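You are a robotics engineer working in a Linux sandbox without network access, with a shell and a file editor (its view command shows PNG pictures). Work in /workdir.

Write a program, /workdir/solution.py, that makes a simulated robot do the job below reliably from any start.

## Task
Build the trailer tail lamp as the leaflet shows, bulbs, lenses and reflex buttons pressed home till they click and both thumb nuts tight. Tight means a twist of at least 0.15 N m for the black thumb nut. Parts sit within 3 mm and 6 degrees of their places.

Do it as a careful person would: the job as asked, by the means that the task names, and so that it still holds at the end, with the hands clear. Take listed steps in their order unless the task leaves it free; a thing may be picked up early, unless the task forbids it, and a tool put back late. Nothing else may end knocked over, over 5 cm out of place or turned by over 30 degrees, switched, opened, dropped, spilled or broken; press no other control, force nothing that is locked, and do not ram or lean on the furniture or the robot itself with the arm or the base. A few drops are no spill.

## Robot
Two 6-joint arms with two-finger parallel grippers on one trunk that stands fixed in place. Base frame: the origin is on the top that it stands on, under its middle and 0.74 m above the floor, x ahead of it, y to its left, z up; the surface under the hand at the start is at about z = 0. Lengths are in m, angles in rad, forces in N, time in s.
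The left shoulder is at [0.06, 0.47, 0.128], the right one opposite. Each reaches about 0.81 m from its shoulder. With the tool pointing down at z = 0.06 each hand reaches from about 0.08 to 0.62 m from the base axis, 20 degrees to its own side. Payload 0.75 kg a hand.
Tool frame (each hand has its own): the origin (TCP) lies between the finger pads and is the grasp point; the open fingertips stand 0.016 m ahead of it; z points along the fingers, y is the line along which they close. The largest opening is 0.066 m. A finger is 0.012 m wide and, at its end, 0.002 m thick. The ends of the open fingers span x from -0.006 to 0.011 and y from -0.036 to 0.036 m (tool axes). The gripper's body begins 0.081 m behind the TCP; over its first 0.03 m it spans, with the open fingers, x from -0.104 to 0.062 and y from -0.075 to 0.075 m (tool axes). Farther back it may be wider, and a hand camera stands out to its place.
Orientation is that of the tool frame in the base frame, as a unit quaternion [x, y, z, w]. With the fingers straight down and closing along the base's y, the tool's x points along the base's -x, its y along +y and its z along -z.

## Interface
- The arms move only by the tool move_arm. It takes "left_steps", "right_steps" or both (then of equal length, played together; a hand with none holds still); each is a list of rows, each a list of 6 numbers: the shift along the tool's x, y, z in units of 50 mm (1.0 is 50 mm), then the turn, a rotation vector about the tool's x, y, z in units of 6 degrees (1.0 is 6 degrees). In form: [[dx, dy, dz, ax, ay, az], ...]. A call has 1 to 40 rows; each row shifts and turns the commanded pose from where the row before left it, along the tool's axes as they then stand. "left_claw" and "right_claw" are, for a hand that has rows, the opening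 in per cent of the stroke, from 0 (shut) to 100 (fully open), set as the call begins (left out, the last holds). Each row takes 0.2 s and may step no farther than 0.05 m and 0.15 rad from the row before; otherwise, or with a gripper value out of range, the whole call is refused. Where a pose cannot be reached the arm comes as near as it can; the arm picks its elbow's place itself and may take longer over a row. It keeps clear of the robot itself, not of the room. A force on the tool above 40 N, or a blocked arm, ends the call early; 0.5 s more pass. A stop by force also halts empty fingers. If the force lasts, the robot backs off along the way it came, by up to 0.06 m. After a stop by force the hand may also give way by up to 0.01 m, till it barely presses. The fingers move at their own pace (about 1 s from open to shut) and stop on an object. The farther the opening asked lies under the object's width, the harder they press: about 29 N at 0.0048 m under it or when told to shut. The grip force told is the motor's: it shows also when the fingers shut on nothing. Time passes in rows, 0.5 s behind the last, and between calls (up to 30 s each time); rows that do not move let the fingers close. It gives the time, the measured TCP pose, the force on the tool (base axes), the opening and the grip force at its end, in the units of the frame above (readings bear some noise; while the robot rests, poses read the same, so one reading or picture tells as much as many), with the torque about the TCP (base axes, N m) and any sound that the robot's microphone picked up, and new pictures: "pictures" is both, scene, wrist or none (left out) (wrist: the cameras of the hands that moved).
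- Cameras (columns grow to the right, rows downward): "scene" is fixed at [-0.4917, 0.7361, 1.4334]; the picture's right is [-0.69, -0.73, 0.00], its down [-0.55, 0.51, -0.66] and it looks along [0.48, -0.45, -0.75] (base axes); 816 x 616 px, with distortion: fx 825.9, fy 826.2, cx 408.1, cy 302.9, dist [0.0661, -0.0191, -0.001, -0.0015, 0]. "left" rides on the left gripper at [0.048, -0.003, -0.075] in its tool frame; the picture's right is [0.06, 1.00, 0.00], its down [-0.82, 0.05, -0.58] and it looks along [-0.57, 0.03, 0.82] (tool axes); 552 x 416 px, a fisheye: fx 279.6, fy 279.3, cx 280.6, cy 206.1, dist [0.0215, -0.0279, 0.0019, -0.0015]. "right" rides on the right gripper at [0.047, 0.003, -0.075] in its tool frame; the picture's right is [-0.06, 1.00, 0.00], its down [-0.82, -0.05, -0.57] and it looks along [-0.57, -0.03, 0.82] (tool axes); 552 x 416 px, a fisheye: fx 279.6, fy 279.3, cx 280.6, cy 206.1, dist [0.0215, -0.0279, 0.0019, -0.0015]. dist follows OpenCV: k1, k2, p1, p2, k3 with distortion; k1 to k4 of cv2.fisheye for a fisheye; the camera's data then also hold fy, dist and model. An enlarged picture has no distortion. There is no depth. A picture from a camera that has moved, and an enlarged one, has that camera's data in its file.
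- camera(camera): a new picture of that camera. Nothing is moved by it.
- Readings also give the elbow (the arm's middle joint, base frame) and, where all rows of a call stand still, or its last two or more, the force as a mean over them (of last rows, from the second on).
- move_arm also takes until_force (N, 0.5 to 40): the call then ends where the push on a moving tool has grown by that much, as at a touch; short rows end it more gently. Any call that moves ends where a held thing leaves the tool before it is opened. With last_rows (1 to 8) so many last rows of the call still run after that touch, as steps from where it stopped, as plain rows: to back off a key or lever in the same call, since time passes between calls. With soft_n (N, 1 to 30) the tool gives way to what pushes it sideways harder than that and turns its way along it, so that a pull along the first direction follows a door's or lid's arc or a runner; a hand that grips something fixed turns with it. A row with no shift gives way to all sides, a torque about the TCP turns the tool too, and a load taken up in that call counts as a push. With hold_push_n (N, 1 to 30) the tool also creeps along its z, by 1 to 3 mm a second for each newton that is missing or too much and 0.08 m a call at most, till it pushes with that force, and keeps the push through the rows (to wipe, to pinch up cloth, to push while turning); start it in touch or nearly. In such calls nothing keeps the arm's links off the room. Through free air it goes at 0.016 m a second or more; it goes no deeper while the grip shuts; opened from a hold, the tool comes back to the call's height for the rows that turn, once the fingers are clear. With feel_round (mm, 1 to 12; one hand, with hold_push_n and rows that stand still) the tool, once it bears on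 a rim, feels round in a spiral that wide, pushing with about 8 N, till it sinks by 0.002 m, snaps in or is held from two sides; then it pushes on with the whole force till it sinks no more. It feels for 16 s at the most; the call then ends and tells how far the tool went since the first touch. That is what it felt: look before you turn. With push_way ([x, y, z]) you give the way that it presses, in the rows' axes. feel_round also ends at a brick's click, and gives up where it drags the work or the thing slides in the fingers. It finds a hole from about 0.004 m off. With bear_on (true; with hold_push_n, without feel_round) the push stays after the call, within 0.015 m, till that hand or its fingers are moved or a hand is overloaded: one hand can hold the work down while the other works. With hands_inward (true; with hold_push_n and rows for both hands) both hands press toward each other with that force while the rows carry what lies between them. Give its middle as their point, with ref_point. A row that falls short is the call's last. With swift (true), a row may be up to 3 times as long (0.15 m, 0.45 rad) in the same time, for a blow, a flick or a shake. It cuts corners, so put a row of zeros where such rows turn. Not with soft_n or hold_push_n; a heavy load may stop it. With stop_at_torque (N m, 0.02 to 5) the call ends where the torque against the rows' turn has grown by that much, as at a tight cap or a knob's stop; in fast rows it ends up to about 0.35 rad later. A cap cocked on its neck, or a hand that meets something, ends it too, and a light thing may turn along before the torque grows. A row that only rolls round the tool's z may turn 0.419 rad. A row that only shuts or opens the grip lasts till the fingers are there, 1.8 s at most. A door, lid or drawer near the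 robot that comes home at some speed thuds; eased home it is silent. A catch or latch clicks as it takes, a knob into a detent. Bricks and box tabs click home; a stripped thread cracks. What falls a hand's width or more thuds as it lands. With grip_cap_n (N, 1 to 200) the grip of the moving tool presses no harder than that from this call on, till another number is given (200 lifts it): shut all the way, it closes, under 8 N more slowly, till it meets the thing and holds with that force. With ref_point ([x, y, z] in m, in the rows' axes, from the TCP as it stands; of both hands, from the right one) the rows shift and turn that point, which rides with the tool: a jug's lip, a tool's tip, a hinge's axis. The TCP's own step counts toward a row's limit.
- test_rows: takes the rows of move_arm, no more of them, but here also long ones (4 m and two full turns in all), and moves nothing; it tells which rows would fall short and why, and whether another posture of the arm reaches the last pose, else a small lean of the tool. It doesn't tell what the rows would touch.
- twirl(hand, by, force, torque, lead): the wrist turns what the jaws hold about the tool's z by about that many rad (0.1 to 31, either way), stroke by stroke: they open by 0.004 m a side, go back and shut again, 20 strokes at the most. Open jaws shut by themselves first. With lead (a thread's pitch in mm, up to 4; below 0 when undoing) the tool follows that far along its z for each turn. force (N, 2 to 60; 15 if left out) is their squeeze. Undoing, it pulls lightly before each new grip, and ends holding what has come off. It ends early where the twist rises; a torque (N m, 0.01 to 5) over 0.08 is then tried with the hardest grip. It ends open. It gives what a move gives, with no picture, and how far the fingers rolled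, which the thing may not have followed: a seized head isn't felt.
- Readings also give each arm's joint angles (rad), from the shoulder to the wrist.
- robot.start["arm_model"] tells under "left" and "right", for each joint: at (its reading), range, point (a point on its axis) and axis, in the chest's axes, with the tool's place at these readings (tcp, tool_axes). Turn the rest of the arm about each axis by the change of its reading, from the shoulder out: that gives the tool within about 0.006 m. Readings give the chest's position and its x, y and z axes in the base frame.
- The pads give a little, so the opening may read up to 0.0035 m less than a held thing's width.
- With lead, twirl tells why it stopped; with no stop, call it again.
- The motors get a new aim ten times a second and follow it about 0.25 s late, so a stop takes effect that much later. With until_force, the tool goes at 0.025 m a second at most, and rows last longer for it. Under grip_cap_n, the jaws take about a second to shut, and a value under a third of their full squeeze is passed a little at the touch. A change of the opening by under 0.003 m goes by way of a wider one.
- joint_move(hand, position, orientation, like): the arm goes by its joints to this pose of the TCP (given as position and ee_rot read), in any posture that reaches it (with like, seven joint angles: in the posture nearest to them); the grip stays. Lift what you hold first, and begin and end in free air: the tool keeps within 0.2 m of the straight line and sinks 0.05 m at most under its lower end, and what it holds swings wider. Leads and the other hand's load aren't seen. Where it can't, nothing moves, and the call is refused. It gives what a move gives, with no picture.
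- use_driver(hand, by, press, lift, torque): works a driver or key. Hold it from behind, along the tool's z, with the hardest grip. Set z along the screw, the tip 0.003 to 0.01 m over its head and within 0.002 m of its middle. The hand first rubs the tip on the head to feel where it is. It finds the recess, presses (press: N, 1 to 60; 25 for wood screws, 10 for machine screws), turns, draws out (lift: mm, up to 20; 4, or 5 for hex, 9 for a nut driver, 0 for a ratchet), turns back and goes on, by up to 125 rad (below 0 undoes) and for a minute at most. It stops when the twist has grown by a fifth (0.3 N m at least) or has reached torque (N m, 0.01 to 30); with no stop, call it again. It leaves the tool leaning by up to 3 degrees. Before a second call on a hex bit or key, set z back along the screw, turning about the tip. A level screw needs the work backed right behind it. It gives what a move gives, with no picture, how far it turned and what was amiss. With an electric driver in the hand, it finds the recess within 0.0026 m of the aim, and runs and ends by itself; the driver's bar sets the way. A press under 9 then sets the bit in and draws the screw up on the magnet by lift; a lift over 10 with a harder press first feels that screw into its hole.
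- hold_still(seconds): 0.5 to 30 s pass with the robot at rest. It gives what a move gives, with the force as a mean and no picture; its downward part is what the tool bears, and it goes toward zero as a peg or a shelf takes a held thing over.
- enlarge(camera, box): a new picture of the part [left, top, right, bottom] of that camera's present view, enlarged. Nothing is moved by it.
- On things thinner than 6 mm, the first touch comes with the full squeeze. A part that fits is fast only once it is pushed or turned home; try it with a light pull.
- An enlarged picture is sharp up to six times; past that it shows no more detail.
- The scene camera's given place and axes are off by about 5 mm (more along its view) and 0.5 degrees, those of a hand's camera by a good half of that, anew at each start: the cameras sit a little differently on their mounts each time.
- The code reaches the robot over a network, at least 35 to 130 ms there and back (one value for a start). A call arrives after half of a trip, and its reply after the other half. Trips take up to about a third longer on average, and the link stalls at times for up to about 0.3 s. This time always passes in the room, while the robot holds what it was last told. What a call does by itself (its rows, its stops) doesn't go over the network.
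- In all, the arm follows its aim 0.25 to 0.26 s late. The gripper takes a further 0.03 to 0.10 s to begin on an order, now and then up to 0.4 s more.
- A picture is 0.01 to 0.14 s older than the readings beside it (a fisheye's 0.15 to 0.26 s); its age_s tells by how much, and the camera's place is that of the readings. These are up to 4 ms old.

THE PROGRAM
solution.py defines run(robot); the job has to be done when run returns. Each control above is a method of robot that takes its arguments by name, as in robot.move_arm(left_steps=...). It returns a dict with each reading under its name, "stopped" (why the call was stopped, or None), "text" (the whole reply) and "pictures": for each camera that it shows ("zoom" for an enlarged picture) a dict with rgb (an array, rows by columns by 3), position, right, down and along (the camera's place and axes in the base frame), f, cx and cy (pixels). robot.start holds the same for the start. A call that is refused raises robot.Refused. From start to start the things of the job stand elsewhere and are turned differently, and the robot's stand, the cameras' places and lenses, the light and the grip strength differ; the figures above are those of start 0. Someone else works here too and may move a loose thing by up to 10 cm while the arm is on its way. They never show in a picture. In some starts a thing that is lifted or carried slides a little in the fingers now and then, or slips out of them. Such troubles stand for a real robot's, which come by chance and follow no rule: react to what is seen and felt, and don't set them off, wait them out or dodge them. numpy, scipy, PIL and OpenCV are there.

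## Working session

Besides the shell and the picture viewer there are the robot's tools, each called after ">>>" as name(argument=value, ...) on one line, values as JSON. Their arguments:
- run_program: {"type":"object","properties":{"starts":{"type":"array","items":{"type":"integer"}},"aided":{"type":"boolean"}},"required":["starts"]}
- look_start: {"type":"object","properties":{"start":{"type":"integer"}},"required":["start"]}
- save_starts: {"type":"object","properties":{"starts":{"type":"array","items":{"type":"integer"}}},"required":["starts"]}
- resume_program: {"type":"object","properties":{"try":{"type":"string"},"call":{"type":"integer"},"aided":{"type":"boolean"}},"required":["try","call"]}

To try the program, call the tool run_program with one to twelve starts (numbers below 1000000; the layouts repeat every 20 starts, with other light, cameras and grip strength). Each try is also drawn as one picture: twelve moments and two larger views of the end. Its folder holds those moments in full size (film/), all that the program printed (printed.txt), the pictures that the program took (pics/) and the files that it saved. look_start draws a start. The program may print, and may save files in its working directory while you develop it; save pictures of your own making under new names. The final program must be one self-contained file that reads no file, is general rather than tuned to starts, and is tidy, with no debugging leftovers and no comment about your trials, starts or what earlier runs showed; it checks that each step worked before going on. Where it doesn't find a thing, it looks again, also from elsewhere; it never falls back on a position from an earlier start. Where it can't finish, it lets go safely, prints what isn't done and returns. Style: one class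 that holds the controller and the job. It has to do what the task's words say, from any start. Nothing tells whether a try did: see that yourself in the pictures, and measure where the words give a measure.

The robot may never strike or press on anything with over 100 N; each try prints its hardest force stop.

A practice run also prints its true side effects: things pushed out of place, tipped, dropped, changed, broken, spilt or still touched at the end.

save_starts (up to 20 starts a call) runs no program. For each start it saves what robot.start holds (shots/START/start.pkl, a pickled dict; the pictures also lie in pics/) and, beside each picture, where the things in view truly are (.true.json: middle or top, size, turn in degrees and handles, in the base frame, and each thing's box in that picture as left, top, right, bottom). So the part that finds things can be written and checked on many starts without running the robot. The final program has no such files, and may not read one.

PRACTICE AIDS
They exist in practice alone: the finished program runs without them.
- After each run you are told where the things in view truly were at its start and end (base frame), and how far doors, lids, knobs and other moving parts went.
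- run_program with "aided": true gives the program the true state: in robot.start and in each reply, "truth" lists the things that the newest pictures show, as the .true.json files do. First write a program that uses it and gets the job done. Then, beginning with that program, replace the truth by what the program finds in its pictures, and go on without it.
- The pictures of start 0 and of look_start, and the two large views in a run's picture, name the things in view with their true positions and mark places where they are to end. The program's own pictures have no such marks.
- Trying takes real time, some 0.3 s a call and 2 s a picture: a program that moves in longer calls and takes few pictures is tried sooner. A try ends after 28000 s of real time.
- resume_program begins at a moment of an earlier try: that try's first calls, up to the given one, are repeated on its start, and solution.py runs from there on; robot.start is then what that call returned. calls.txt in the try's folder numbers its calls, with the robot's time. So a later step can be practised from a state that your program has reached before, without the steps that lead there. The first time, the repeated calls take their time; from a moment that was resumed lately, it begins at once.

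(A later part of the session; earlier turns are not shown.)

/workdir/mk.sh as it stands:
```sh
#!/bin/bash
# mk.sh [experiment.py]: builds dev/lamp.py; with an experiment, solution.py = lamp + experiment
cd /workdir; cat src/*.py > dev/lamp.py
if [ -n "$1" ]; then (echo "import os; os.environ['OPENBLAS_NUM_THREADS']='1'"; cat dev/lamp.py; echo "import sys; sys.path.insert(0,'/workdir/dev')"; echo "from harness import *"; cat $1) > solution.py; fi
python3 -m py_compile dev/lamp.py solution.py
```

```bash
cd /workdir && cat src/65_plan.py src/70_job.py
```

```text
    # ------------------------------------------------------------------ planning

    @staticmethod
    def hand_points(gap):
        """Points on the hand in the tool frame, and the room that each wants below it."""
        fingers = np.array(FINGER[::-1], float)
        points = []
        for z in (16, 12, 7, 1, -6, -14, -22, -31, -40, -50, -62):
            x0, x1, y0, y1 = (np.interp(z, fingers[:, 0], column) for column in fingers.T[1:])
            points += itertools.product(np.linspace(x0, x1, 3), np.outer((1, -1), (y0 + 500 * gap, y1 + 500 * gap)).flat, [z])
        for x0, x1, half, z0, z1 in BODY:
            points += itertools.product((x0, x1), np.linspace(-half, half, half // 8 + 2), (z0, z1))
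            points += itertools.product([(x0 + x1) / 2], np.linspace(-half, half, half // 8 + 2), [z1])
        points = np.array(points) / 1000.0
        return points, 0.0005 + 0.07 * (0.016 - points[:, 2])

    def is_clear(self, tool, relief, room):
        points = self.apply(tool, self.hand_points(OPEN)[0])
        return (points[:, 2] - room > self.height(relief, points)).all()

    def gap_for(self, kind):
        return min(STEPS[kind].width + (0.009 if kind == "bulb" else 0.012), OPEN)

    def grips(self, kind):
        """Tool poses in a part's frame: a row for each slant and depth, a column for each bearing."""
        bearings, depth = ((90, 270), 0.007) if kind == "bezel" else (range(0, 360, 10), 0.011)
        spins = np.array([self.pose(self.turn(bearing * UP)) for bearing in np.radians(bearings)])
        slants, depths = np.array(list(itertools.product(np.radians(range(-180, 180, 5)), (depth, 0.0135)))).T
        rows = np.array([self.downward(STEPS[kind].hold * UP, 0.0, slant) @ self.pose(place=(-0.002, 0.0, -depth))
                         for slant, depth in zip(slants, depths)])
        return spins @ rows[:, None], (slants / 0.7) ** 2 + 4.0 * (depths > 0.012)

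    def obstacles(self, things):
        """The relief widened by three margins, each with the cost of coming within it."""
        relief = self.relief(things)
        return [(self.widened(relief, margin), cost) for margin, cost in ((0.002, np.inf), (0.004, 3.0), (0.008, 1.0))]

    def options(self, arm, kind, tools, obstacles, steepest=1.0):
        """For each row of tool poses: the cost of the best one, and that pose."""
        lean = np.arccos(np.clip(-tools[..., 2, 2], -1.0, 1.0))
        costs = np.full(lean.shape, np.inf)
        some = (lean < steepest) & (np.abs(tools[..., 2, 1]) < 0.5)
        wrist = tools[some][:, :3, 3] - 0.2 * tools[some][:, :3, 2] - self.shoulder(arm)
        stretch = np.linalg.norm(wrist + max(0.03, STEPS[kind].entry - STEPS[kind].home + 0.01) * UP, axis=1)
        radius = np.hypot(wrist[:, 0], wrist[:, 1])
        heading, roll = self.bearing(tools[some], self.shoulder(arm))
        slope = np.arcsin(self.unit(wrist)[:, 2]) - np.arccos(np.minimum(np.linalg.norm(wrist, axis=1) / 0.606, 1.0))
        forearm = np.c_[np.cos(slope) * np.cos(heading), np.cos(slope) * np.sin(heading), np.sin(slope)]
        pitch = np.arccos(np.clip((forearm * tools[some][:, :3, 2]).sum(axis=1), -1.0, 1.0))
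        cost = ((lean[some] / (0.45 * steepest)) ** 2 + (tools[some][:, 2, 1] / 0.2) ** 2 + (roll / 1.3) ** 2
                + (np.maximum(stretch - 0.56, 0.0) / 0.016) ** 2 + (np.maximum(0.3 - radius, 0.0) / 0.05) ** 2)
        for tool in arm.mishaps:
            cost += 5.0 * (np.abs(tools[some] - tool)[:, :3] < (0.4, 0.4, 0.4, 0.03)).all(axis=(1, 2))
        cost[(stretch > 0.592) | (radius < 0.14) | self.crosses_trunk(arm, tools[some])] = np.inf
        cost[(np.abs(roll) > 2.6) | (pitch < 0.5) | (pitch > 1.85)] = np.inf
        costs[some] = cost
        some = np.isfinite(costs)
        points, room = self.hand_points(self.gap_for(kind))
        points = points @ tools[some][:, :3, :3].transpose(0, 2, 1) + tools[some][:, None, :3, 3]
        costs[some] += np.max([np.where((points[..., 2] - room < self.height(relief, points)).any(axis=1), cost, 0.0)
                               for relief, cost in obstacles], axis=0)
        return costs.min(axis=1), tools[np.arange(len(tools)), costs.argmin(axis=1)]

    def best_move(self, kind, start, end, before, after, steepest=1.0):
        """The cheapest way for one arm to take a part from one pose to another."""
        grips, slanting = self.grips(kind)
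        best = Record(cost=np.inf)
        for arm in self.arms:
            putting, puts = self.options(arm, kind, end @ grips, after, steepest)
            rows = np.isfinite(putting)
            picking, picks = self.options(arm, kind, start @ grips[rows], before)
            costs = picking + (putting + slanting)[rows]
            for row in np.argsort(costs)[:6]:
                if costs[row] < best.cost and all(self.solve(arm, tool) is not None for tool in (picks[row], puts[rows][row])):
                    best = Record(cost=costs[row], arm=arm, pick=picks[row], put=puts[rows][row], end=end, slot=None)
        return best

    def seat(self, slot):
        """The pose in which a part is home in its slot, a (kind, name)."""
        step = STEPS[slot[0]]
        return self.housing.pose @ self.pose(place=(*step.places[slot[1]], step.home))

    def others(self, thing, slot=None):
        """All things but this one and those that its slot holds already."""
        return [other for other in self.things if other is not thing and not (
            slot and other.slot and STEPS[other.kind].places[other.slot[1]] == STEPS[slot[0]].places[slot[1]])]

    def direct_move(self, thing, slot):
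        """The best move straight to a slot; the bezel may slide down the last bit by itself."""
        end = self.shifted(self.seat(slot), 0.004 * (thing.kind == "bezel") * UP)
        move = self.best_move(thing.kind, thing.pose, end, self.obstacles(self.others(thing)),
                              self.obstacles(self.others(thing, slot)), 0.42)
        move.thing, move.slot = thing, slot
        return move

    def free_spots(self, thing):
        """Places on the table that are level and clear enough to set a part down on."""
        relief, radius = self.relief(self.others(thing)), self.shapes[thing.kind].section[:, 0].max()
        level = (self.widened(relief, radius + 0.016) + self.widened(-relief, radius + 0.016) < 0.001) & (relief < 0.012)
        spots = self.grid(relief)
        x, y, _ = np.moveaxis(spots - self.stand(self.arms[0])[:3, 3], -1, 0)
        good = level & (x > 0.13) & (np.hypot(x, y) > 0.16) & (np.abs(y) < 0.4) & (spots[..., 0] < BOARD[1])
        chosen = []
        for spot in spots[::4, ::4][good[::4, ::4]]:
            if not chosen or np.linalg.norm(np.array(chosen) - spot, axis=1).min() > 0.028:
                chosen.append(spot)
        return chosen

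    def resting_poses(self, thing, upright):
        """Poses in which a part can be set down: on its foot, or else on its side."""
        if upright:
            return [self.pose(place=spot) for spot in self.free_spots(thing)]
        shape, poses = self.shapes[thing.kind], []
        for spot, bearing in itertools.product(self.free_spots(thing)[::4], np.radians(np.arange(0, 360, 45))):
            rotation = self.turn(bearing * UP) @ self.turn((0.0, np.pi / 2, 0.0))
            poses.append(self.pose(rotation, spot + shape.section[:, 0].max() * UP - rotation @ shape.middle))
        return poses

    def relay_move(self, thing, slot):
        """A move to a place on the table from which the part is better taken to its slot."""
        kind, obstacles = thing.kind, self.obstacles(self.others(thing))
        grips, slanting = self.grips(kind)
        fitting = self.obstacles(self.others(thing, slot))
        picking = [self.options(arm, kind, thing.pose @ grips, obstacles)[0] + slanting for arm in self.arms]
        seating = [self.options(arm, kind, self.seat(slot) @ grips, fitting, 0.42)[0] + slanting for arm in self.arms]
        halfway = [np.where(np.abs(np.arccos(-grips[:, 0, 2, 2]) - 0.75) < 0.1, slanting, np.inf)] * 2

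        def cheapest(costs, pose):
            best = np.inf
            for arm, cost in zip(self.arms, costs):
                rows = np.argsort(cost)[:10]
                rows = rows[np.isfinite(cost[rows])]
                if len(rows):
                    best = min(best, (self.options(arm, kind, pose @ grips[rows], obstacles)[0] + cost[rows]).min())
            return best

        for upright in (True, False):
            ranked = []
            for pose in self.resting_poses(thing, upright):
                there = cheapest(picking, pose)
                if np.isfinite(there):
                    onward = cheapest(seating if upright else halfway, pose)
                    if upright and thing.pose[2, 2] < 0.98:
                        onward = min(onward, 20.0 + 10.0 * np.linalg.norm(pose[:2, 3]))
                    ranked.append((there + onward + 3.0 * np.linalg.norm(pose[:2, 3]), pose))
            for cost, pose in sorted(ranked, key=lambda entry: entry[0])[:5]:
                move = self.best_move(kind, thing.pose, pose, obstacles, obstacles)
                if np.isfinite(cost + move.cost):
                    move.cost, move.thing = cost + 5.0, thing
                    return move
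        return Record(cost=np.inf)

    def plan(self, thing, slot):
        """The next move for a part: straight to its slot, or to the table for a better grip."""
        move = self.direct_move(thing, slot)
        if move.cost > 10.0 and thing.kind != "bezel":
            move = min(move, self.relay_move(thing, slot), key=lambda move: move.cost)
        return move if np.isfinite(move.cost) else None

    # ------------------------------------------------------------------ getting to know the work

    def find_housing(self, arm):
        """Ties the arm to the work frame by a first good picture of the housing."""
        places = [(0.27, 0.03), (0.35, 0.05), (0.2, 0.1), (0.27, 0.2), (0.42, 0.15)]
        places = [(x, y * self.side(arm), 0.21) for x, y in places]
        if self.other(arm).sightings:
            places.insert(0, self.apply(np.linalg.inv(self.stand(self.other(arm))), (0.0, 0.0, 0.19)))
        self.park(self.other(arm))
        for place in places:
            arm.base = np.eye(4)
            self.calibrate(arm)
            self.swing(arm, [self.reachable(arm, self.downward(place, 0.0), 0.575)], OPEN)
            view = self.look(arm)
            score, housing = self.spot_housing(view)
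            if score > 0.25:
                arm.base = np.linalg.inv(housing)
                view.camera = arm.base @ view.camera
                self.calibrate(arm)
                if self.sight_housing(view):
                    return view
        raise RuntimeError("the housing is not to be seen")

    def tour(self, arm, shift=(0.0, 0.0, 0.0)):
        """Yields whole pictures of the arm's half of the table."""
        side = self.side(arm)
        for x, y, z, yaw in SURVEY:
            tool = self.reachable(arm, self.downward(np.add((x, y * side, z), shift), np.radians(yaw) * side), 0.575)
            if self.solve(arm, tool) is not None:
                self.travel(arm, tool, OPEN)
                yield self.look(arm)

    def get_bearings(self):
        """Calibrates each arm against the housing while it surveys the table, and takes stock."""
        views = []
        for arm in self.arms:
            self.sync(arm)
        for arm in self.arms:
            views.append(self.find_housing(arm))
            sighted = False
            for view in self.tour(arm):
                self.sight_housing(view)
                views.append(view)
                if not sighted and abs(view.camera[1, 3]) > 0.15:
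                    sighted = self.sight_fingers(self.look(arm, self.apply(self.tool_at(arm), 0.005 * UP), 0.043))
        for view in views:
            view.camera = self.tool_at(view.arm, view.q) @ self.mount_of(view.arm)
        self.fit(self.leaflet, views, (0.03, 0.02, 0.015, 0.01, 0.005, 0.003, 0.002),
                 self.prior((0.01, 0.02, 0.0002), (1e-4, 1e-4, 0.04)))
        self.take_stock(views)
        self.search()

    def missing(self):
        """The sorts of which fewer are known than the lamp needs."""
        known = [(thing.kind, thing.colour) for thing in self.things]
        return [sort for sort, count in {**SORTS, ("bezel", None): 1}.items() if known.count(sort) < count]

    def take_stock(self, views, thorough=False):
        """Adds what these views show; while a part is missing, doubtful places get a closer look."""
        if ("bezel", None) in self.missing():
            self.things += filter(None, [self.find_bezel(views)])
        for view in views:
            self.blank_out(view, [thing for thing in self.things if thing.slot])
        clutter = self.relief(self.things, 0.0) if thorough else self.clutter(self.things)
        guesses = self.find_parts(views, clutter)[:8 if thorough else 4]
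        for guess in (self.find_on_housing(views)[:4] if thorough else []) + guesses:
            sorts, point = [sort for sort in self.missing() if sort in SORTS], self.middle_of(guess)
            if sorts and not any(self.covers(thing, point) for thing in self.things):
                thing = self.inspect(self.nearest_arm(point), point, sorts, 0.014)
                if thing and not any(self.covers(other, self.middle_of(thing)) for other in self.things):
                    self.things.append(thing)

    def nearest_arm(self, point):
        return min(self.arms, key=lambda arm: np.linalg.norm(point - self.shoulder(arm)))

    def outlooks(self, arm, point, back, turns):
        """For each turn from the arm's heading that is clear: a pose from which to look at a point."""
        way, relief, found = point - self.shoulder(arm), self.widened(self.relief(self.things), 0.02), {}
        for turn in turns:
            yaw = np.arctan2(way[1], way[0]) + turn
            place = (point[0] - back * np.cos(yaw), point[1] - back * np.sin(yaw), TRAVEL)
            tool = self.reachable(arm, self.downward(place, yaw), 0.575)
            if self.is_clear(tool, relief, 0.02) and self.solve(arm, tool) is not None:
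                found[turn] = tool
        return found

    def views_of(self, arm, point, radius):
        """Two pictures of a point from different sides; enlarged ones if a radius is given."""
        tools = {}
        for back in (0.06, 0.09, 0.03, 0.12):
            if len(tools) < 2:
                tools = {**self.outlooks(arm, point, back, np.arange(-2.1, 2.2, 0.7)), **tools}
        turns = min(itertools.combinations(sorted(tools), 2), default=tools,
                    key=lambda pair: 3 * abs(pair[1] - pair[0] - 1.4) + abs(sum(pair)))
        views = []
        for turn in turns:
            self.travel(arm, tools[turn], OPEN)
            views.append(self.look(arm, point, radius) if radius else self.look(arm))
        return views

    def inspect(self, arm, point, sorts, spread):
        """The part of one of these sorts that a close look shows near a point, or None."""
        views = self.views_of(arm, point, 0.045)
        thing = self.identify(point, views, sorts, spread, 8) if views else None
        return thing if thing and thing.score > 0.58 else None

    def measure(self, thing):
        """Measures a loose part anew from close by, or forgets it. Tells whether it is still there."""
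        arm = self.nearest_arm(thing.pose[:3, 3])
        if thing.kind == "bezel":
            views = self.views_of(arm, thing.pose[:3, 3], None)
            self.fit(thing, views, (0.004, 0.002, 0.001, 0.001), self.prior([0.004] * 3, [0.03] * 3))
            found = thing if thing.score > 0.5 else None
        else:
            found = self.inspect(arm, self.middle_of(thing), [(thing.kind, thing.colour)], 0.012)
        if found:
            thing.pose, thing.score = found.pose, found.score
        else:
            self.forget(thing)
        return bool(found)

    def forget(self, thing):
        """Strikes a thing that is no longer where it was from the list."""
        self.things = [other for other in self.things if other is not thing]
        self.whereabouts[thing.kind, thing.colour] = self.middle_of(thing)

    def search(self):
        """Looks for missing parts: round the places where they were last, then all over the table."""
        while self.whereabouts:
            sort, point = self.whereabouts.popitem()
            if sort in self.missing():
                point, views = point * (1, 1, 0), []
                arm = self.nearest_arm(point)
                for back, turns in ((0.09, (-1.2, 0.0, 1.2)), (0.0, (0.6, -0.6)), (-0.06, (0.0,))):
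                    for tool in self.outlooks(arm, point, back, turns).values():
                        self.travel(arm, self.shifted(tool, 0.025 * UP), OPEN)
                        views.append(self.look(arm))
                if views:
                    self.take_stock(views)
        for thorough, shift in ((False, (-0.03, 0.0, 0.01)), (True, (0.0, 0.03, 0.015)), (True, (-0.05, -0.03, 0.02))):
            if self.missing():
                self.take_stock([view for arm in self.arms for view in self.tour(arm, shift)], thorough)

    def vantages(self, arm, tool):
        """Poses near one over the housing, first those from which it is best measured past the hand."""
        view = Record(**{**vars(arm.lens), "opening": self.opening(arm),
                         "camera": self.tool_at(arm) @ self.mount_of(arm)})
        self.mask_fingers(view)
        self.blank_out(view, filter(None, [arm.held]))
        free, ranked = view.free, []
        seated = [thing for thing in self.things if thing.slot]
        relief = self.widened(self.relief([thing for thing in self.things if thing is not arm.held]), 0.02)
        for x, y in itertools.product((-0.09, -0.05, -0.01, 0.03), (-0.06, 0.0, 0.06)):
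            shift = tool[:3, :3] @ (x, y, 0.0) * (1, 1, 0) + (TRAVEL - tool[2, 3]) * UP
            vantage = self.reachable(arm, self.shifted(tool, shift))
            if not self.is_clear(vantage, relief, 0.015) or self.solve(arm, vantage) is None:
                continue
            view.camera, view.free = vantage @ self.mount_of(arm), free
            self.blank_out(view, seated)
            outline = self.outline_of("housing", self.housing.pose, view.camera[:3, 3])
            seen = self.sample(view.free, self.project(view, outline.points)[None])[0] > 0.99
            points, normals = outline.points[seen], np.cross(outline.tangents[seen], UP)
            slopes = np.c_[normals[:, :2], np.cross(points - tool[:3, 3], normals)[:, 2] / 0.1]
            slopes *= 0.18 / np.linalg.norm(points - view.camera[:3, 3], axis=1, keepdims=True)
            blur = np.trace(np.linalg.inv(slopes.T @ slopes + 0.1 * np.eye(3)))
            ranked.append((blur + 2.0 * np.linalg.norm((vantage - tool)[:2, 3]), vantage))
        return [vantage for _, vantage in sorted(ranked, key=lambda entry: entry[0])]

    def sight_lamp(self, arm, tool):
        """Measures where the housing stands, from near a pose over it; the housing is loose."""
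        for attempt, vantage in enumerate(self.vantages(arm, tool)[:4]):
            self.travel(arm, self.shifted(vantage, 0.02 * attempt * UP))
            view = self.look(arm)
            self.blank_out(view, filter(None, [arm.held]))
            first = self.housing.pose if attempt < 2 else self.spot_housing(view)[1]
            self.blank_out(view, [thing for thing in self.things if attempt < 2])
            level = self.pose(self.turn(np.arctan2(first[1, 0], first[0, 0]) * UP), first[:3, 3] * (1, 1, 0))
            reaches = (0.012, 0.008) * (attempt > 0) + (0.005, 0.003, 0.002, 0.001, 0.001)
            housing = self.fit(Record(kind="housing", pose=level), [view], reaches,
                               self.prior((0.005, 0.005, 0.0005), (0.001, 0.001, 0.04)))
            if housing.score > 0.6:
                for thing in self.things:
                    if thing.slot:
                        thing.pose = housing.pose @ np.linalg.inv(self.housing.pose) @ thing.pose
                self.housing = housing
                return
        raise RuntimeError("the housing is not to be seen")
```

```bash
cd /workdir && cat src/80_act.py src/90_tail.py; cat exp/w.py exp/r.py; cat dev/tracer.py
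```

```text
    # ------------------------------------------------------------------ handling parts

    def lower(self, arm, tool, heights, way=UP):
        """Glides toward a pose by these stages, unless it is held up. Returns the height it is left at."""
        for height in heights:
            self.glide(arm, self.shifted(tool, height * way))
            left = self.difference(self.tool_at(arm), tool)[:3] @ way
            if left - height > 0.0042 and height < 0.03:
                break
        return left

    def check_hold(self, arm):
        """Makes sure that a part that the arm carries is still between its fingers."""
        thing = arm.held
        if thing:
            thing.pose = self.tool_at(arm) @ arm.grip
            if self.opening(arm) < 0.4 * STEPS[thing.kind].width:
                arm.held = None
                self.forget(thing)
                raise RuntimeError(f"the {thing.kind} has slipped out of the fingers")

    def check_grip(self, arm):
        """Measures how a held part lies between the fingers."""
        self.settle()
        self.check_hold(arm)
        thing, tool = arm.held, self.tool_at(arm)
        view = self.look_at(arm, thing, 0.015 + 0.7 * STEPS[thing.kind].width)
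        turns = (0.01, 0.05, 0.03) if thing.kind == "bezel" else (0.01, 0.1, 0.01)
        prior = self.prior((0.002, 0.0003, 0.002), turns, tool[:3, :3])
        fits = [self.fit(self.twin(thing, slide * tool[:3, 2]), [view], WIDTHS, prior)
                for slide in (0.0, 0.004, -0.004, 0.008)]
        best = max(fits, key=lambda fit: fit.edges + 0.03 * (fit is fits[0]))
        if best.edges > 0.55:
            thing.pose, arm.grip = best.pose, np.linalg.inv(tool) @ best.pose

    def check_seat(self, arm, thing):
        """Tells whether a part that the hand has just left is seen to be home."""
        view = self.look_at(arm, thing, 0.04)
        self.blank_out(view, [other for other in self.things if other.kind == "lens" and other is not thing])
        prior = self.prior((0.001, 0.001, 0.003), [0.06] * 3)
        fits = [self.fit(self.twin(thing, rise * UP), [view], WIDTHS, prior) for rise in (0.0, 0.007, 0.014)]
        best = max(fits, key=lambda fit: fit.edges + 0.05 * (fit is fits[0]))
        return best.edges > 0.3 and abs(best.pose[2, 3] - thing.pose[2, 3]) < 0.005 and best.pose[2, 2] > 0.985

    def pick(self, move):
        """Takes a part up, after a last look from just above it."""
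        arm, thing, step = move.arm, move.thing, STEPS[move.thing.kind]
        way = self.unit(UP - move.pick[2, 1] * move.pick[:3, 1])
        self.travel(arm, self.shifted(move.pick, 0.07 * way), self.gap_for(thing.kind))
        self.lower(arm, move.pick, (0.047, 0.037), way)
        grip = np.linalg.inv(move.pick) @ thing.pose
        self.fit(thing, [self.look_at(arm, thing, 0.04)], WIDTHS, self.prior((0.002, 0.002, 0.0007), [0.015] * 3))
        if thing.edges < 0.45:
            self.forget(thing)
            raise RuntimeError(f"the {thing.kind} is no longer where it was")
        tool = thing.pose @ np.linalg.inv(grip)
        height = self.lower(arm, tool, (0.022, 0.009, 0.0), way)
        if height > 0.002:
            height = self.lower(arm, tool, (-0.0005,), way)
        if height < 0.004:
            self.set_fingers(arm, 0.0, 6)
        if abs(self.opening(arm) - step.width + 0.001) > 0.003 or height >= 0.004:
            self.let_go(arm, thing.kind, way)
            raise RuntimeError(f"the fingers have missed the {thing.kind}")
        grip = np.linalg.inv(self.tool_at(arm)) @ thing.pose
        squared = self.turn((np.arcsin(grip[1, 2]) * self.unit(np.cross((0, 1, 0), grip[:3, 2])))) @ grip[:3, :3]
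        pads = self.apply(grip, step.hold * UP) * (1, 0, 1)
        arm.held, arm.grip = thing, self.pose(squared, pads - step.hold * squared[:, 2])
        arm.way_back = Record(arm=arm, put=tool, end=thing.pose)
        self.glide(arm, self.shifted(self.tool_at(arm), 0.045 * way), 0.012)
        self.check_hold(arm)

    def let_go(self, arm, kind, way=UP):
        """Takes the load off the hand, opens it and draws it up."""
        self.glide(arm, self.tool_at(arm))
        self.set_fingers(arm, self.gap_for(kind), 3)
        self.glide(arm, self.shifted(self.tool_at(arm), 0.04 * way), 0.01)
        arm.held, arm.synced = None, False

    def aligned(self, arm, tool, end):
        """The tool pose nearest to this one that brings the held part to an end pose."""
        part = (tool @ arm.grip)[:3, :3]
        across = np.cross(part[:, 2], end[:3, 2])
        part = self.turn(np.arctan2(np.linalg.norm(across), part[:, 2] @ end[:3, 2]) * self.unit(across)) @ part
        if arm.held.kind == "bezel":
            part = end[:3, :3] @ self.turn(np.pi * (part[:, 0] @ end[:3, 0] < 0) * UP)
        return self.pose(part, end[:3, 3]) @ np.linalg.inv(arm.grip)

    def set_down(self, move):
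        """Stands or lays the held part on the table."""
        arm, thing = move.arm, move.arm.held
        self.travel(arm, self.shifted(move.put, 0.07 * UP))
        self.check_grip(arm)
        tool = self.aligned(arm, move.put, move.end)
        self.lower(arm, tool, (0.04, 0.02, 0.007, -0.0015))
        self.check_hold(arm)
        self.let_go(arm, thing.kind)

    def press(self, arm, tool, depths):
        """Pushes down past a pose, deeper and deeper, till a click is heard."""
        for depth in depths:
            if self.clicks > 0 or self.reply[arm.name + "_wrist_force"][2] > 30.0:
                break
            self.glide(arm, self.shifted(tool, -depth * UP), 0.003)

    def push_home(self, thing):
        """Presses a part that sits in its slot with the tips of the shut fingers. Tells whether it clicked."""
        arm, rotation = thing.move.arm, thing.move.put[:3, :3]
        self.sight_lamp(arm, thing.move.put)
        top = self.apply(thing.pose, 2 * self.shapes[thing.kind].middle)
        tips = [rotation @ (x, 0.0, 0.016) for x in (-0.0017, 0.0085)]
        tool = self.pose(rotation, top - np.mean(tips, axis=0) + abs(tips[0][2] - tips[1][2]) / 2 * UP)
        self.set_fingers(arm, 0.0, 5)
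        self.clicks = 0
        self.lower(arm, tool, (0.035, 0.018, 0.008, 0.0))
        self.press(arm, tool, np.arange(0.003, 0.017, 0.0025))
        self.glide(arm, self.shifted(tool, 0.03 * UP))
        return self.clicks > 0

    def insert(self, move):
        """Brings the held part into its slot and home."""
        arm, thing, step = move.arm, move.thing, STEPS[move.thing.kind]
        entry = step.entry - step.home
        above = [height for height in (entry + 0.026, entry + 0.013, entry + 0.004) if height < 0.09 - step.home]
        for aside in np.vstack([np.zeros((2, 3)), self.circle(0.0018, 0.0, 5)]):
            self.sight_lamp(arm, move.put)
            self.check_grip(arm)
            tool = self.shifted(self.aligned(arm, move.put, self.seat(move.slot)), aside)
            if tool[:3, 2] @ move.put[:3, 2] < 0.95 or self.solve(arm, tool) is None:
                raise RuntimeError(f"the {thing.kind} sits badly between the fingers")
            self.glide(arm, self.shifted(tool, (0.092 - step.home) * UP), 0.02)
            self.clicks *= not step.clicks
            height = self.lower(arm, tool, above + list(np.arange(entry - 0.005, 0.001, -0.006)) + [-0.002])
            self.check_hold(arm)
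            if height < np.clip(0.45 * entry, 0.0035, 0.006) or self.clicks > 0:
                break
            self.glide(arm, self.shifted(tool, (entry + 0.025) * UP))
        else:
            raise RuntimeError(f"the {thing.kind} does not go in")
        if step.clicks:
            self.press(arm, tool, (0.004, 0.006, 0.008))
        self.let_go(arm, thing.kind)
        thing.slot, thing.pose, thing.move = move.slot, self.seat(move.slot), move
        thing.done, thing.snug, thing.turned = False, False, 0.0
        seen = self.check_seat(arm, thing)
        if not (self.clicks > 0 or (seen and (not step.clicks or self.push_home(thing)))):
            thing.slot = None
            raise RuntimeError(f"the {thing.kind} has not gone home")
        thing.done, self.clicks = thing.kind != "nut", min(self.clicks, 0)

    # ------------------------------------------------------------------ the thumb nuts

    def rolled(self, tool, angles):
        return [tool @ self.pose(self.turn(angle * UP)) for angle in angles]

    def reach_nut(self, nut, angle, depth=0.0):
        """Puts open fingers round a nut on its stud, which then lies so far along the tool's x.

        Returns the arm and the pose at which a stroke of this angle begins.
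        """
        arm, (x, y) = self.nearest_arm(nut.pose[:3, 3]), STUDS[nut.slot[1]]

        def over_nut():
            yaw = angle / 2 - np.sign(y) * np.pi / 2
            return self.housing.pose @ self.downward((x, y - np.sign(y) * depth, 0.064), yaw)

        self.sight_lamp(arm, over_nut())
        tool = over_nut()
        self.glide(arm, self.shifted(tool, 0.055 * UP), 0.02, self.gap_for("nut"))
        if self.solve(arm, tool) is None or self.lower(arm, tool, (0.035, 0.02, 0.008, 0.0)) > 0.004:
            self.let_go(arm, "nut")
            raise RuntimeError("the fingers do not get round the nut")
        return arm, tool

    def stroke(self, arm, tool, angle, rows, squeeze=200, push=False):
        """Turns a nut on by a stroke, or till the fingers slip, and takes them back. Returns the twist."""
        if np.abs(self.difference(self.tool_at(arm), tool)[:3]).max() > 0.0022:
            self.glide(arm, tool)
        start = rest = self.resting_aim(arm, self.solve(arm, tool))
        if push:
            self.set_fingers(arm, 0.0, 3)
            self.glide(arm, self.shifted(tool, -0.0015 * UP))
            start = arm.aim
        angles = np.r_[np.zeros(2 if squeeze == 200 else 7), np.linspace(0.0, angle, rows + 1), angle]
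        whole = self.play(arm, self.rolled(start, angles), 0.0, grip_cap_n=squeeze)
        twist = self.reply[arm.name + "_torque"][2]
        whole &= abs(self.opening(arm) - STEPS["nut"].width) < 0.004
        angles = np.r_[angle, np.linspace(angle, 0.0, 5)]
        if not (whole and self.play(arm, self.rolled(rest, angles), STEPS["nut"].width + 0.006, grip_cap_n=200)):
            self.play(arm, [arm.aim], grip_cap_n=200)
            self.let_go(arm, "nut")
            raise RuntimeError("the fingers have lost the nut")
        return twist

    def run_down(self, nut):
        """Runs a nut down to the bezel, the last way with so light a grip that it clamps nothing yet."""
        arm, tool = self.reach_nut(nut, STROKE)
        while nut.turned < FREE_TURN + 5.0:
            twist = self.stroke(arm, tool, STROKE, 8, 200 if nut.turned < FREE_TURN else 7, nut.turned < 2.0)
            nut.turned += STROKE
            if twist > TIGHT:
                break
        nut.snug = True
        self.let_go(arm, "nut")

    def tighten(self, nut):
        """Turns a nut on between the middles of the pads, with the hardest grip, till they slip on it."""
        arm, tool = self.reach_nut(nut, SHORT_STROKE, 0.0025)
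        twists = [0.0] * 4
        while not nut.done and len(twists) < 24:
            twists.append(self.stroke(arm, tool, SHORT_STROKE, 18 if twists[-1] > 0.1 else 9))
            nut.done = min(twists[-4:]) > 0.1 and np.mean(twists[-4:]) > TIGHT + 0.025
        self.let_go(arm, "nut")
        if not nut.done:
            nut.snug, nut.turned = False, 0.0
            raise RuntimeError("the nut does not get tight")

    def fasten(self, nuts):
        """Tightens the nuts in turn, and presses a lens home again if one was heard to come loose."""
        for nut in sorted(nuts, key=lambda nut: self.nearest_arm(nut.pose[:3, 3]).parked):
            self.tighten(nut)
        if self.clicks < 0:
            any(self.push_home(thing) for thing in self.things if thing.kind == "lens")
            self.clicks = 0

    # ------------------------------------------------------------------ the job

    def open_slots(self):
        """The slots that are not done yet, in the leaflet's order."""
        done = [thing.slot for thing in self.things if thing.slot and thing.done]
        return [(kind, name) for kind, step in STEPS.items() for name in step.places if (kind, name) not in done]

    def next_move(self, slots):
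        """The best move toward filling one of these slots."""
        pairs = [(thing, slot) for thing in self.things for slot in slots if thing.kind == slot[0] and not thing.slot
                 and (thing.colour == slot[1] or thing.kind not in ("bulb", "lens"))]
        pairs.sort(key=lambda pair: (min(self.direct_move(*pair).cost, 10.0),
                                     np.linalg.norm(pair[0].pose[:3, 3] - self.seat(pair[1])[:3, 3])))
        for thing, slot in pairs:
            if not self.measure(thing):
                raise RuntimeError(f"the {thing.kind} is no longer where it was")
            move = self.plan(thing, slot)
            if move:
                return move
        for thing in [thing for thing in self.things if not thing.slot and thing.score < 0.7]:
            self.measure(thing)
        raise RuntimeError(f"no {slots[0][0]} can be taken")

    def advance(self):
        """Does the next thing that the job needs."""
        kind = self.open_slots()[0][0]
        slots = [slot for slot in self.open_slots() if slot[0] == kind]
        begun = [thing for thing in self.things if thing.slot in slots]
        for thing in begun:
            if kind != "nut":
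                thing.slot = None
            elif not thing.snug:
                return self.run_down(thing)
        slots = [slot for slot in slots if slot not in [thing.slot for thing in begun]]
        if not slots:
            return self.fasten(begun)
        if self.whereabouts or kind in dict(self.missing()):
            self.search()
        move = self.next_move(slots)
        for action, tool in ((self.pick, move.pick), (self.insert if move.slot else self.set_down, move.put)):
            try:
                action(move)
            except RuntimeError:
                move.arm.mishaps.append(tool)
                raise

    def empty_hands(self):
        """Puts what a hand still holds back where it was taken."""
        for arm in self.arms:
            if arm.held:
                self.set_down(arm.way_back)

    def attempt(self, action):
        """Tells whether an action went through; if not, prints what stopped it."""
        try:
            action()
        except (RuntimeError, self.robot.Refused) as trouble:
            print(f"Trouble: {trouble}.")
            return False
        return True

    def run(self):
        troubles = 0
        if self.attempt(self.get_bearings):
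            for _ in range(100):
                if not self.open_slots() or troubles > 20:
                    break
                troubles += not (self.attempt(self.empty_hands) and self.attempt(self.advance))
        self.attempt(self.empty_hands)
        for arm in self.arms:
            if not arm.parked:
                self.attempt(lambda: self.park(arm))
        left = ", ".join(f"{name} {kind}" for kind, name in self.open_slots())
        print(f"Not done: {left}." if left else "The lamp is built.")


def run(robot):
    LampBuilder(robot).run()
def run(robot):
    import tracer; tracer.start(LampBuilder,robot).run()
def run(robot):
    import tracer; tracer.start(LampBuilder,robot,('032_start45',676)).run()
"dev wrapper: prints what the builder does, and saves checkpoints"
import sys,time,pickle,os
import numpy as np
from types import SimpleNamespace as Record
from harness import *
def fmt(v): return '['+' '.join('%.1f'%x for x in v)+']'
LOG=[None]; DROP=[0,None,set(),False]; ROW=[0]
def traced(cls):
    class T(cls):
        def n(s): return s.n0+len(s.robot.calls)
        def say(s,*a): print(s.n(),*a,file=LOG[0],flush=True)
        def nm(s,t): return '%s/%s'%(t.kind,t.colour)
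        def where(s,t): return fmt(s.middle_of(t)*1000)+' t%.0f'%np.degrees(np.arccos(np.clip(t.pose[2,2],-1,1)))
        def checkpoint(s):
            d={k:v for k,v in s.__dict__.items() if k not in('robot','shapes','get_bearings','checkpoint','open_slots')}
            for a in s.arms: a.lens=Record(arm=a,focus=a.lens.focus,middle=a.lens.middle,dist=a.lens.dist,rgb=np.zeros(a.lens.rgb.shape[:2]+(0,)))
            pickle.dump((s.robot.start['arm_model'],d),open('ck%d.pkl'%s.n(),'wb'))
        def advance(s):
            s.checkpoint(); s.say('== advance',s.open_slots()[0],'t=%.0f'%s.reply['time_s'],'real %.0f'%(time.time()-s.t0)); return super().advance()
        def call(s,c,**k):
            r=super().call(c,**k)
            if r.get('heard'): s.say('  HEARD',r['heard'])
            if r.get('stopped'): s.say('  STOPPED',r['stopped'][:150])
            if c=='move_arm' and 'out of reach' in r['text']: s.say('  SHORT',[l for l in r['text'].split('\n') if 'out of reach' in l][0][:200])
            return r
        def take_stock(s,views,*a):
            n=list(s.things); super().take_stock(views,*a)
            s.say('stock',len(views),'views;',', '.join('%s %s %.2f'%(s.nm(t),s.where(t),t.score) for t in s.things if not any(t is u for u in n)),'; missing',s.missing(),'TRUTH '+s.truths(s.dropped) if getattr(s,'dropped',None) else '')
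        def identify(s,*a):
            s.last=super().identify(*a); return s.last
        def inspect(s,arm,p,sorts,spread):
            r=super().inspect(arm,p,sorts,spread); t=s.last; s.say('  inspect',arm.name,fmt(p*1000),'->',s.nm(t),s.where(t),'%.2f'%t.score,'' if r else 'REJECTED'); return r
        def plan(s,t,slot):
            m=super().plan(t,slot)
            if m is None: s.say('  NO PLAN',s.nm(t),slot); return m
            f=lambda T:'lean %.0f roll %.0f str %.3f'%(np.degrees(np.arccos(-T[2,2])),np.degrees(s.bearing(T,s.shoulder(m.arm))[1]),s.stretch(m.arm,T))
            s.say('  plan',s.nm(t),slot[1],m.arm.name,'%.1f'%m.cost,f(m.pick),'->','SEAT' if m.slot else 'spot '+fmt(m.end[:3,3]*1000)+' t%.0f'%np.degrees(np.arccos(m.end[2,2])),f(m.put)); return m
        def pick(s,m):
            p=s.middle_of(m.thing); s.picking=(m.thing,p)
            super().pick(m); s.say('  picked, opening',s.opening(m.arm))
            key=(m.thing.kind,len(s.open_slots()))
            if DROP[0] and key not in DROP[2]:
                DROP[2].add(key); DROP[3]=DROP[1].random()<DROP[0]*(2 if m.thing.kind=='bezel' else 1)
        def play(s,arm,aims,*a,**k):
            if DROP[3] and arm.held and len(aims)>6:
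                DROP[3]=False; n=DROP[1].integers(3,len(aims)-1)
                super().play(arm,aims[:n]); super().play(arm,aims[n:n+2],0.066); super().play(arm,[arm.aim]*5,0.0); arm.synced=False
                s.say('  DROPPED',s.nm(arm.held),fmt(s.tool_at(arm)[:3,3]*1000)); s.dropped=arm.held.kind; return False
            return super().play(arm,aims,*a,**k)
        def truths(s,kind):
            L=s.reply.get('truth') or []; L=L['things'] if isinstance(L,dict) else L
            H=np.array([t['centre'] for t in truth() if 'housing' in t['name']][0])*[1,1,0]
            return ' '.join('%s%s t%d'%(t['name'][:3],fmt((t['centre']-H)*1000),t['tilt']) for t in L if kind in t['name'])
        def lower(s,arm,tool,heights,*a,**k):
            if getattr(s,'picking',None) and heights[0]<0.03:
                t,p=s.picking; s.picking=None; s.say('  last look',fmt((s.middle_of(t)-p)*1000),'%.2f'%t.score)
            s.stages=[]; s.goal=tool
            try: r=super().lower(arm,tool,heights,*a,**k)
            finally: st,s.stages=s.stages,None
            s.say('  lower',' '.join(st)); return r
        def press(s,arm,tool,depths):
            s.stages=[]; s.goal=tool
            r=super().press(arm,tool,depths); st,s.stages=s.stages,None
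            if st: s.say('  press',' '.join(st),s.clicks)
            return r
        def glide(s,arm,tool,*a,**k):
            r=super().glide(arm,tool,*a,**k)
            if getattr(s,'stages',None) is not None:
                d=s.difference(s.tool_at(arm),s.goal)*1000; s.stages.append('%.0f:(%.1f %.1f %.1f F%.0f)'%((tool[2,3]-s.goal[2,3])*1000,*d[:3],s.reply[arm.name+'_wrist_force'][2]))
            return r
        def fit(s,*a):
            r=super().fit(*a); s.fits=getattr(s,'fits',[])[-5:]+[r]; return r
        def check_grip(s,arm):
            g=arm.grip; super().check_grip(arm); h=np.array([0,0,STEPS[arm.held.kind].hold])
            s.say('  grip',fmt(s.apply(g,h)*1000),'moved',fmt((s.apply(arm.grip,h)-s.apply(g,h))*1000),fmt(np.degrees(s.difference(arm.grip,g)[3:])),' '.join('%.2f'%f.edges for f in s.fits[-4:]))
        def sight_lamp(s,arm,tool):
            n=s.n(); super().sight_lamp(arm,tool); d=s.difference(s.housing.pose,np.eye(4)); s.say('  lamp',fmt(d[:3]*1000),'yaw %.2f'%np.degrees(d[5]),'%.2f'%s.housing.score,'from',fmt((s.tool_at(arm)-tool)[:2,3]*1000),'calls',s.n()-n)
        def stroke(s,arm,tool,*a,**k):
            n=s.n(); r=super().stroke(arm,tool,*a,**k)
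            s.say('  stroke',a,k.get('squeeze',''),'T %.2f'%r,fmt((s.tool_at(arm)-tool)[:3,3]*1000),s.n()-n,s.tr('nut')); return r
        def tr(s,name):
            L=s.reply.get('truth') or []; L=L['things'] if isinstance(L,dict) else L
            return ' '.join('%.0f/%.0f'%(t['yaw'],t['foot_top_z'][0]*1000) for t in L if name in t['name'] and t['centre'][2]>0.04)
        def check_seat(s,arm,t):
            r=super().check_seat(arm,t)
            s.say('  seat',s.nm(t),r,' | '.join('%.2f %s t%.0f'%(f.edges,fmt((f.pose-t.pose)[:3,3]*1000),np.degrees(np.arccos(min(1,f.pose[2,2])))) for f in s.fits[-3:])); return r
        def attempt(s,action):
            def f():
                try: action()
                except Exception as e: s.say('  TROUBLE',repr(e)); s.stages=None; raise
            ok=super().attempt(f)
            if action.__name__=='advance': ROW[0]=0 if ok else ROW[0]+1
            if ROW[0]>4: s.open_slots=lambda:[]; s.say('GIVEN UP')
            return ok
    global STEPS
    STEPS=cls.run.__globals__['STEPS']
    return T
def start(cls,robot,resume=None):
    T=traced(cls); LOG[0]=open('trace.txt','w')
    if resume is None:
        b=T(Rec(robot)); b.n0=0
    else:
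        run,n=resume; model,d=pickle.load(open(f'/workdir/runs/{run}/ck{n}.pkl','rb'))
        b=T(Record(start=pickle.load(open(f'/workdir/runs/{run}/start.pkl','rb')))); st=b.robot.start
        b.__dict__.update(d); [a.__dict__.setdefault('mishaps',[]) for a in b.arms]; b.settled=False; [setattr(a.lens,'arm',a) for a in b.arms]; b.robot=Rec(robot); b.robot.start=st; b.n0=n; b.get_bearings=lambda:None
        b.checkpoint=lambda:None if b.n()==n else T.checkpoint(b)
    n=int(os.getcwd().split('start')[-1].split('_')[0])
    if n>=1000 and resume is None: DROP[:2]=0.4,np.random.default_rng(n)
    pickle.dump(b.robot.start,open('start.pkl','wb'))
    b.t0=time.time(); return b
```

```bash
cd /workdir && ./mk.sh exp/w.py && tail -5 solution.py
```

```text
    LampBuilder(robot).run()
import sys; sys.path.insert(0,'/workdir/dev')
from harness import *
def run(robot):
    import tracer; tracer.start(LampBuilder,robot).run()
```

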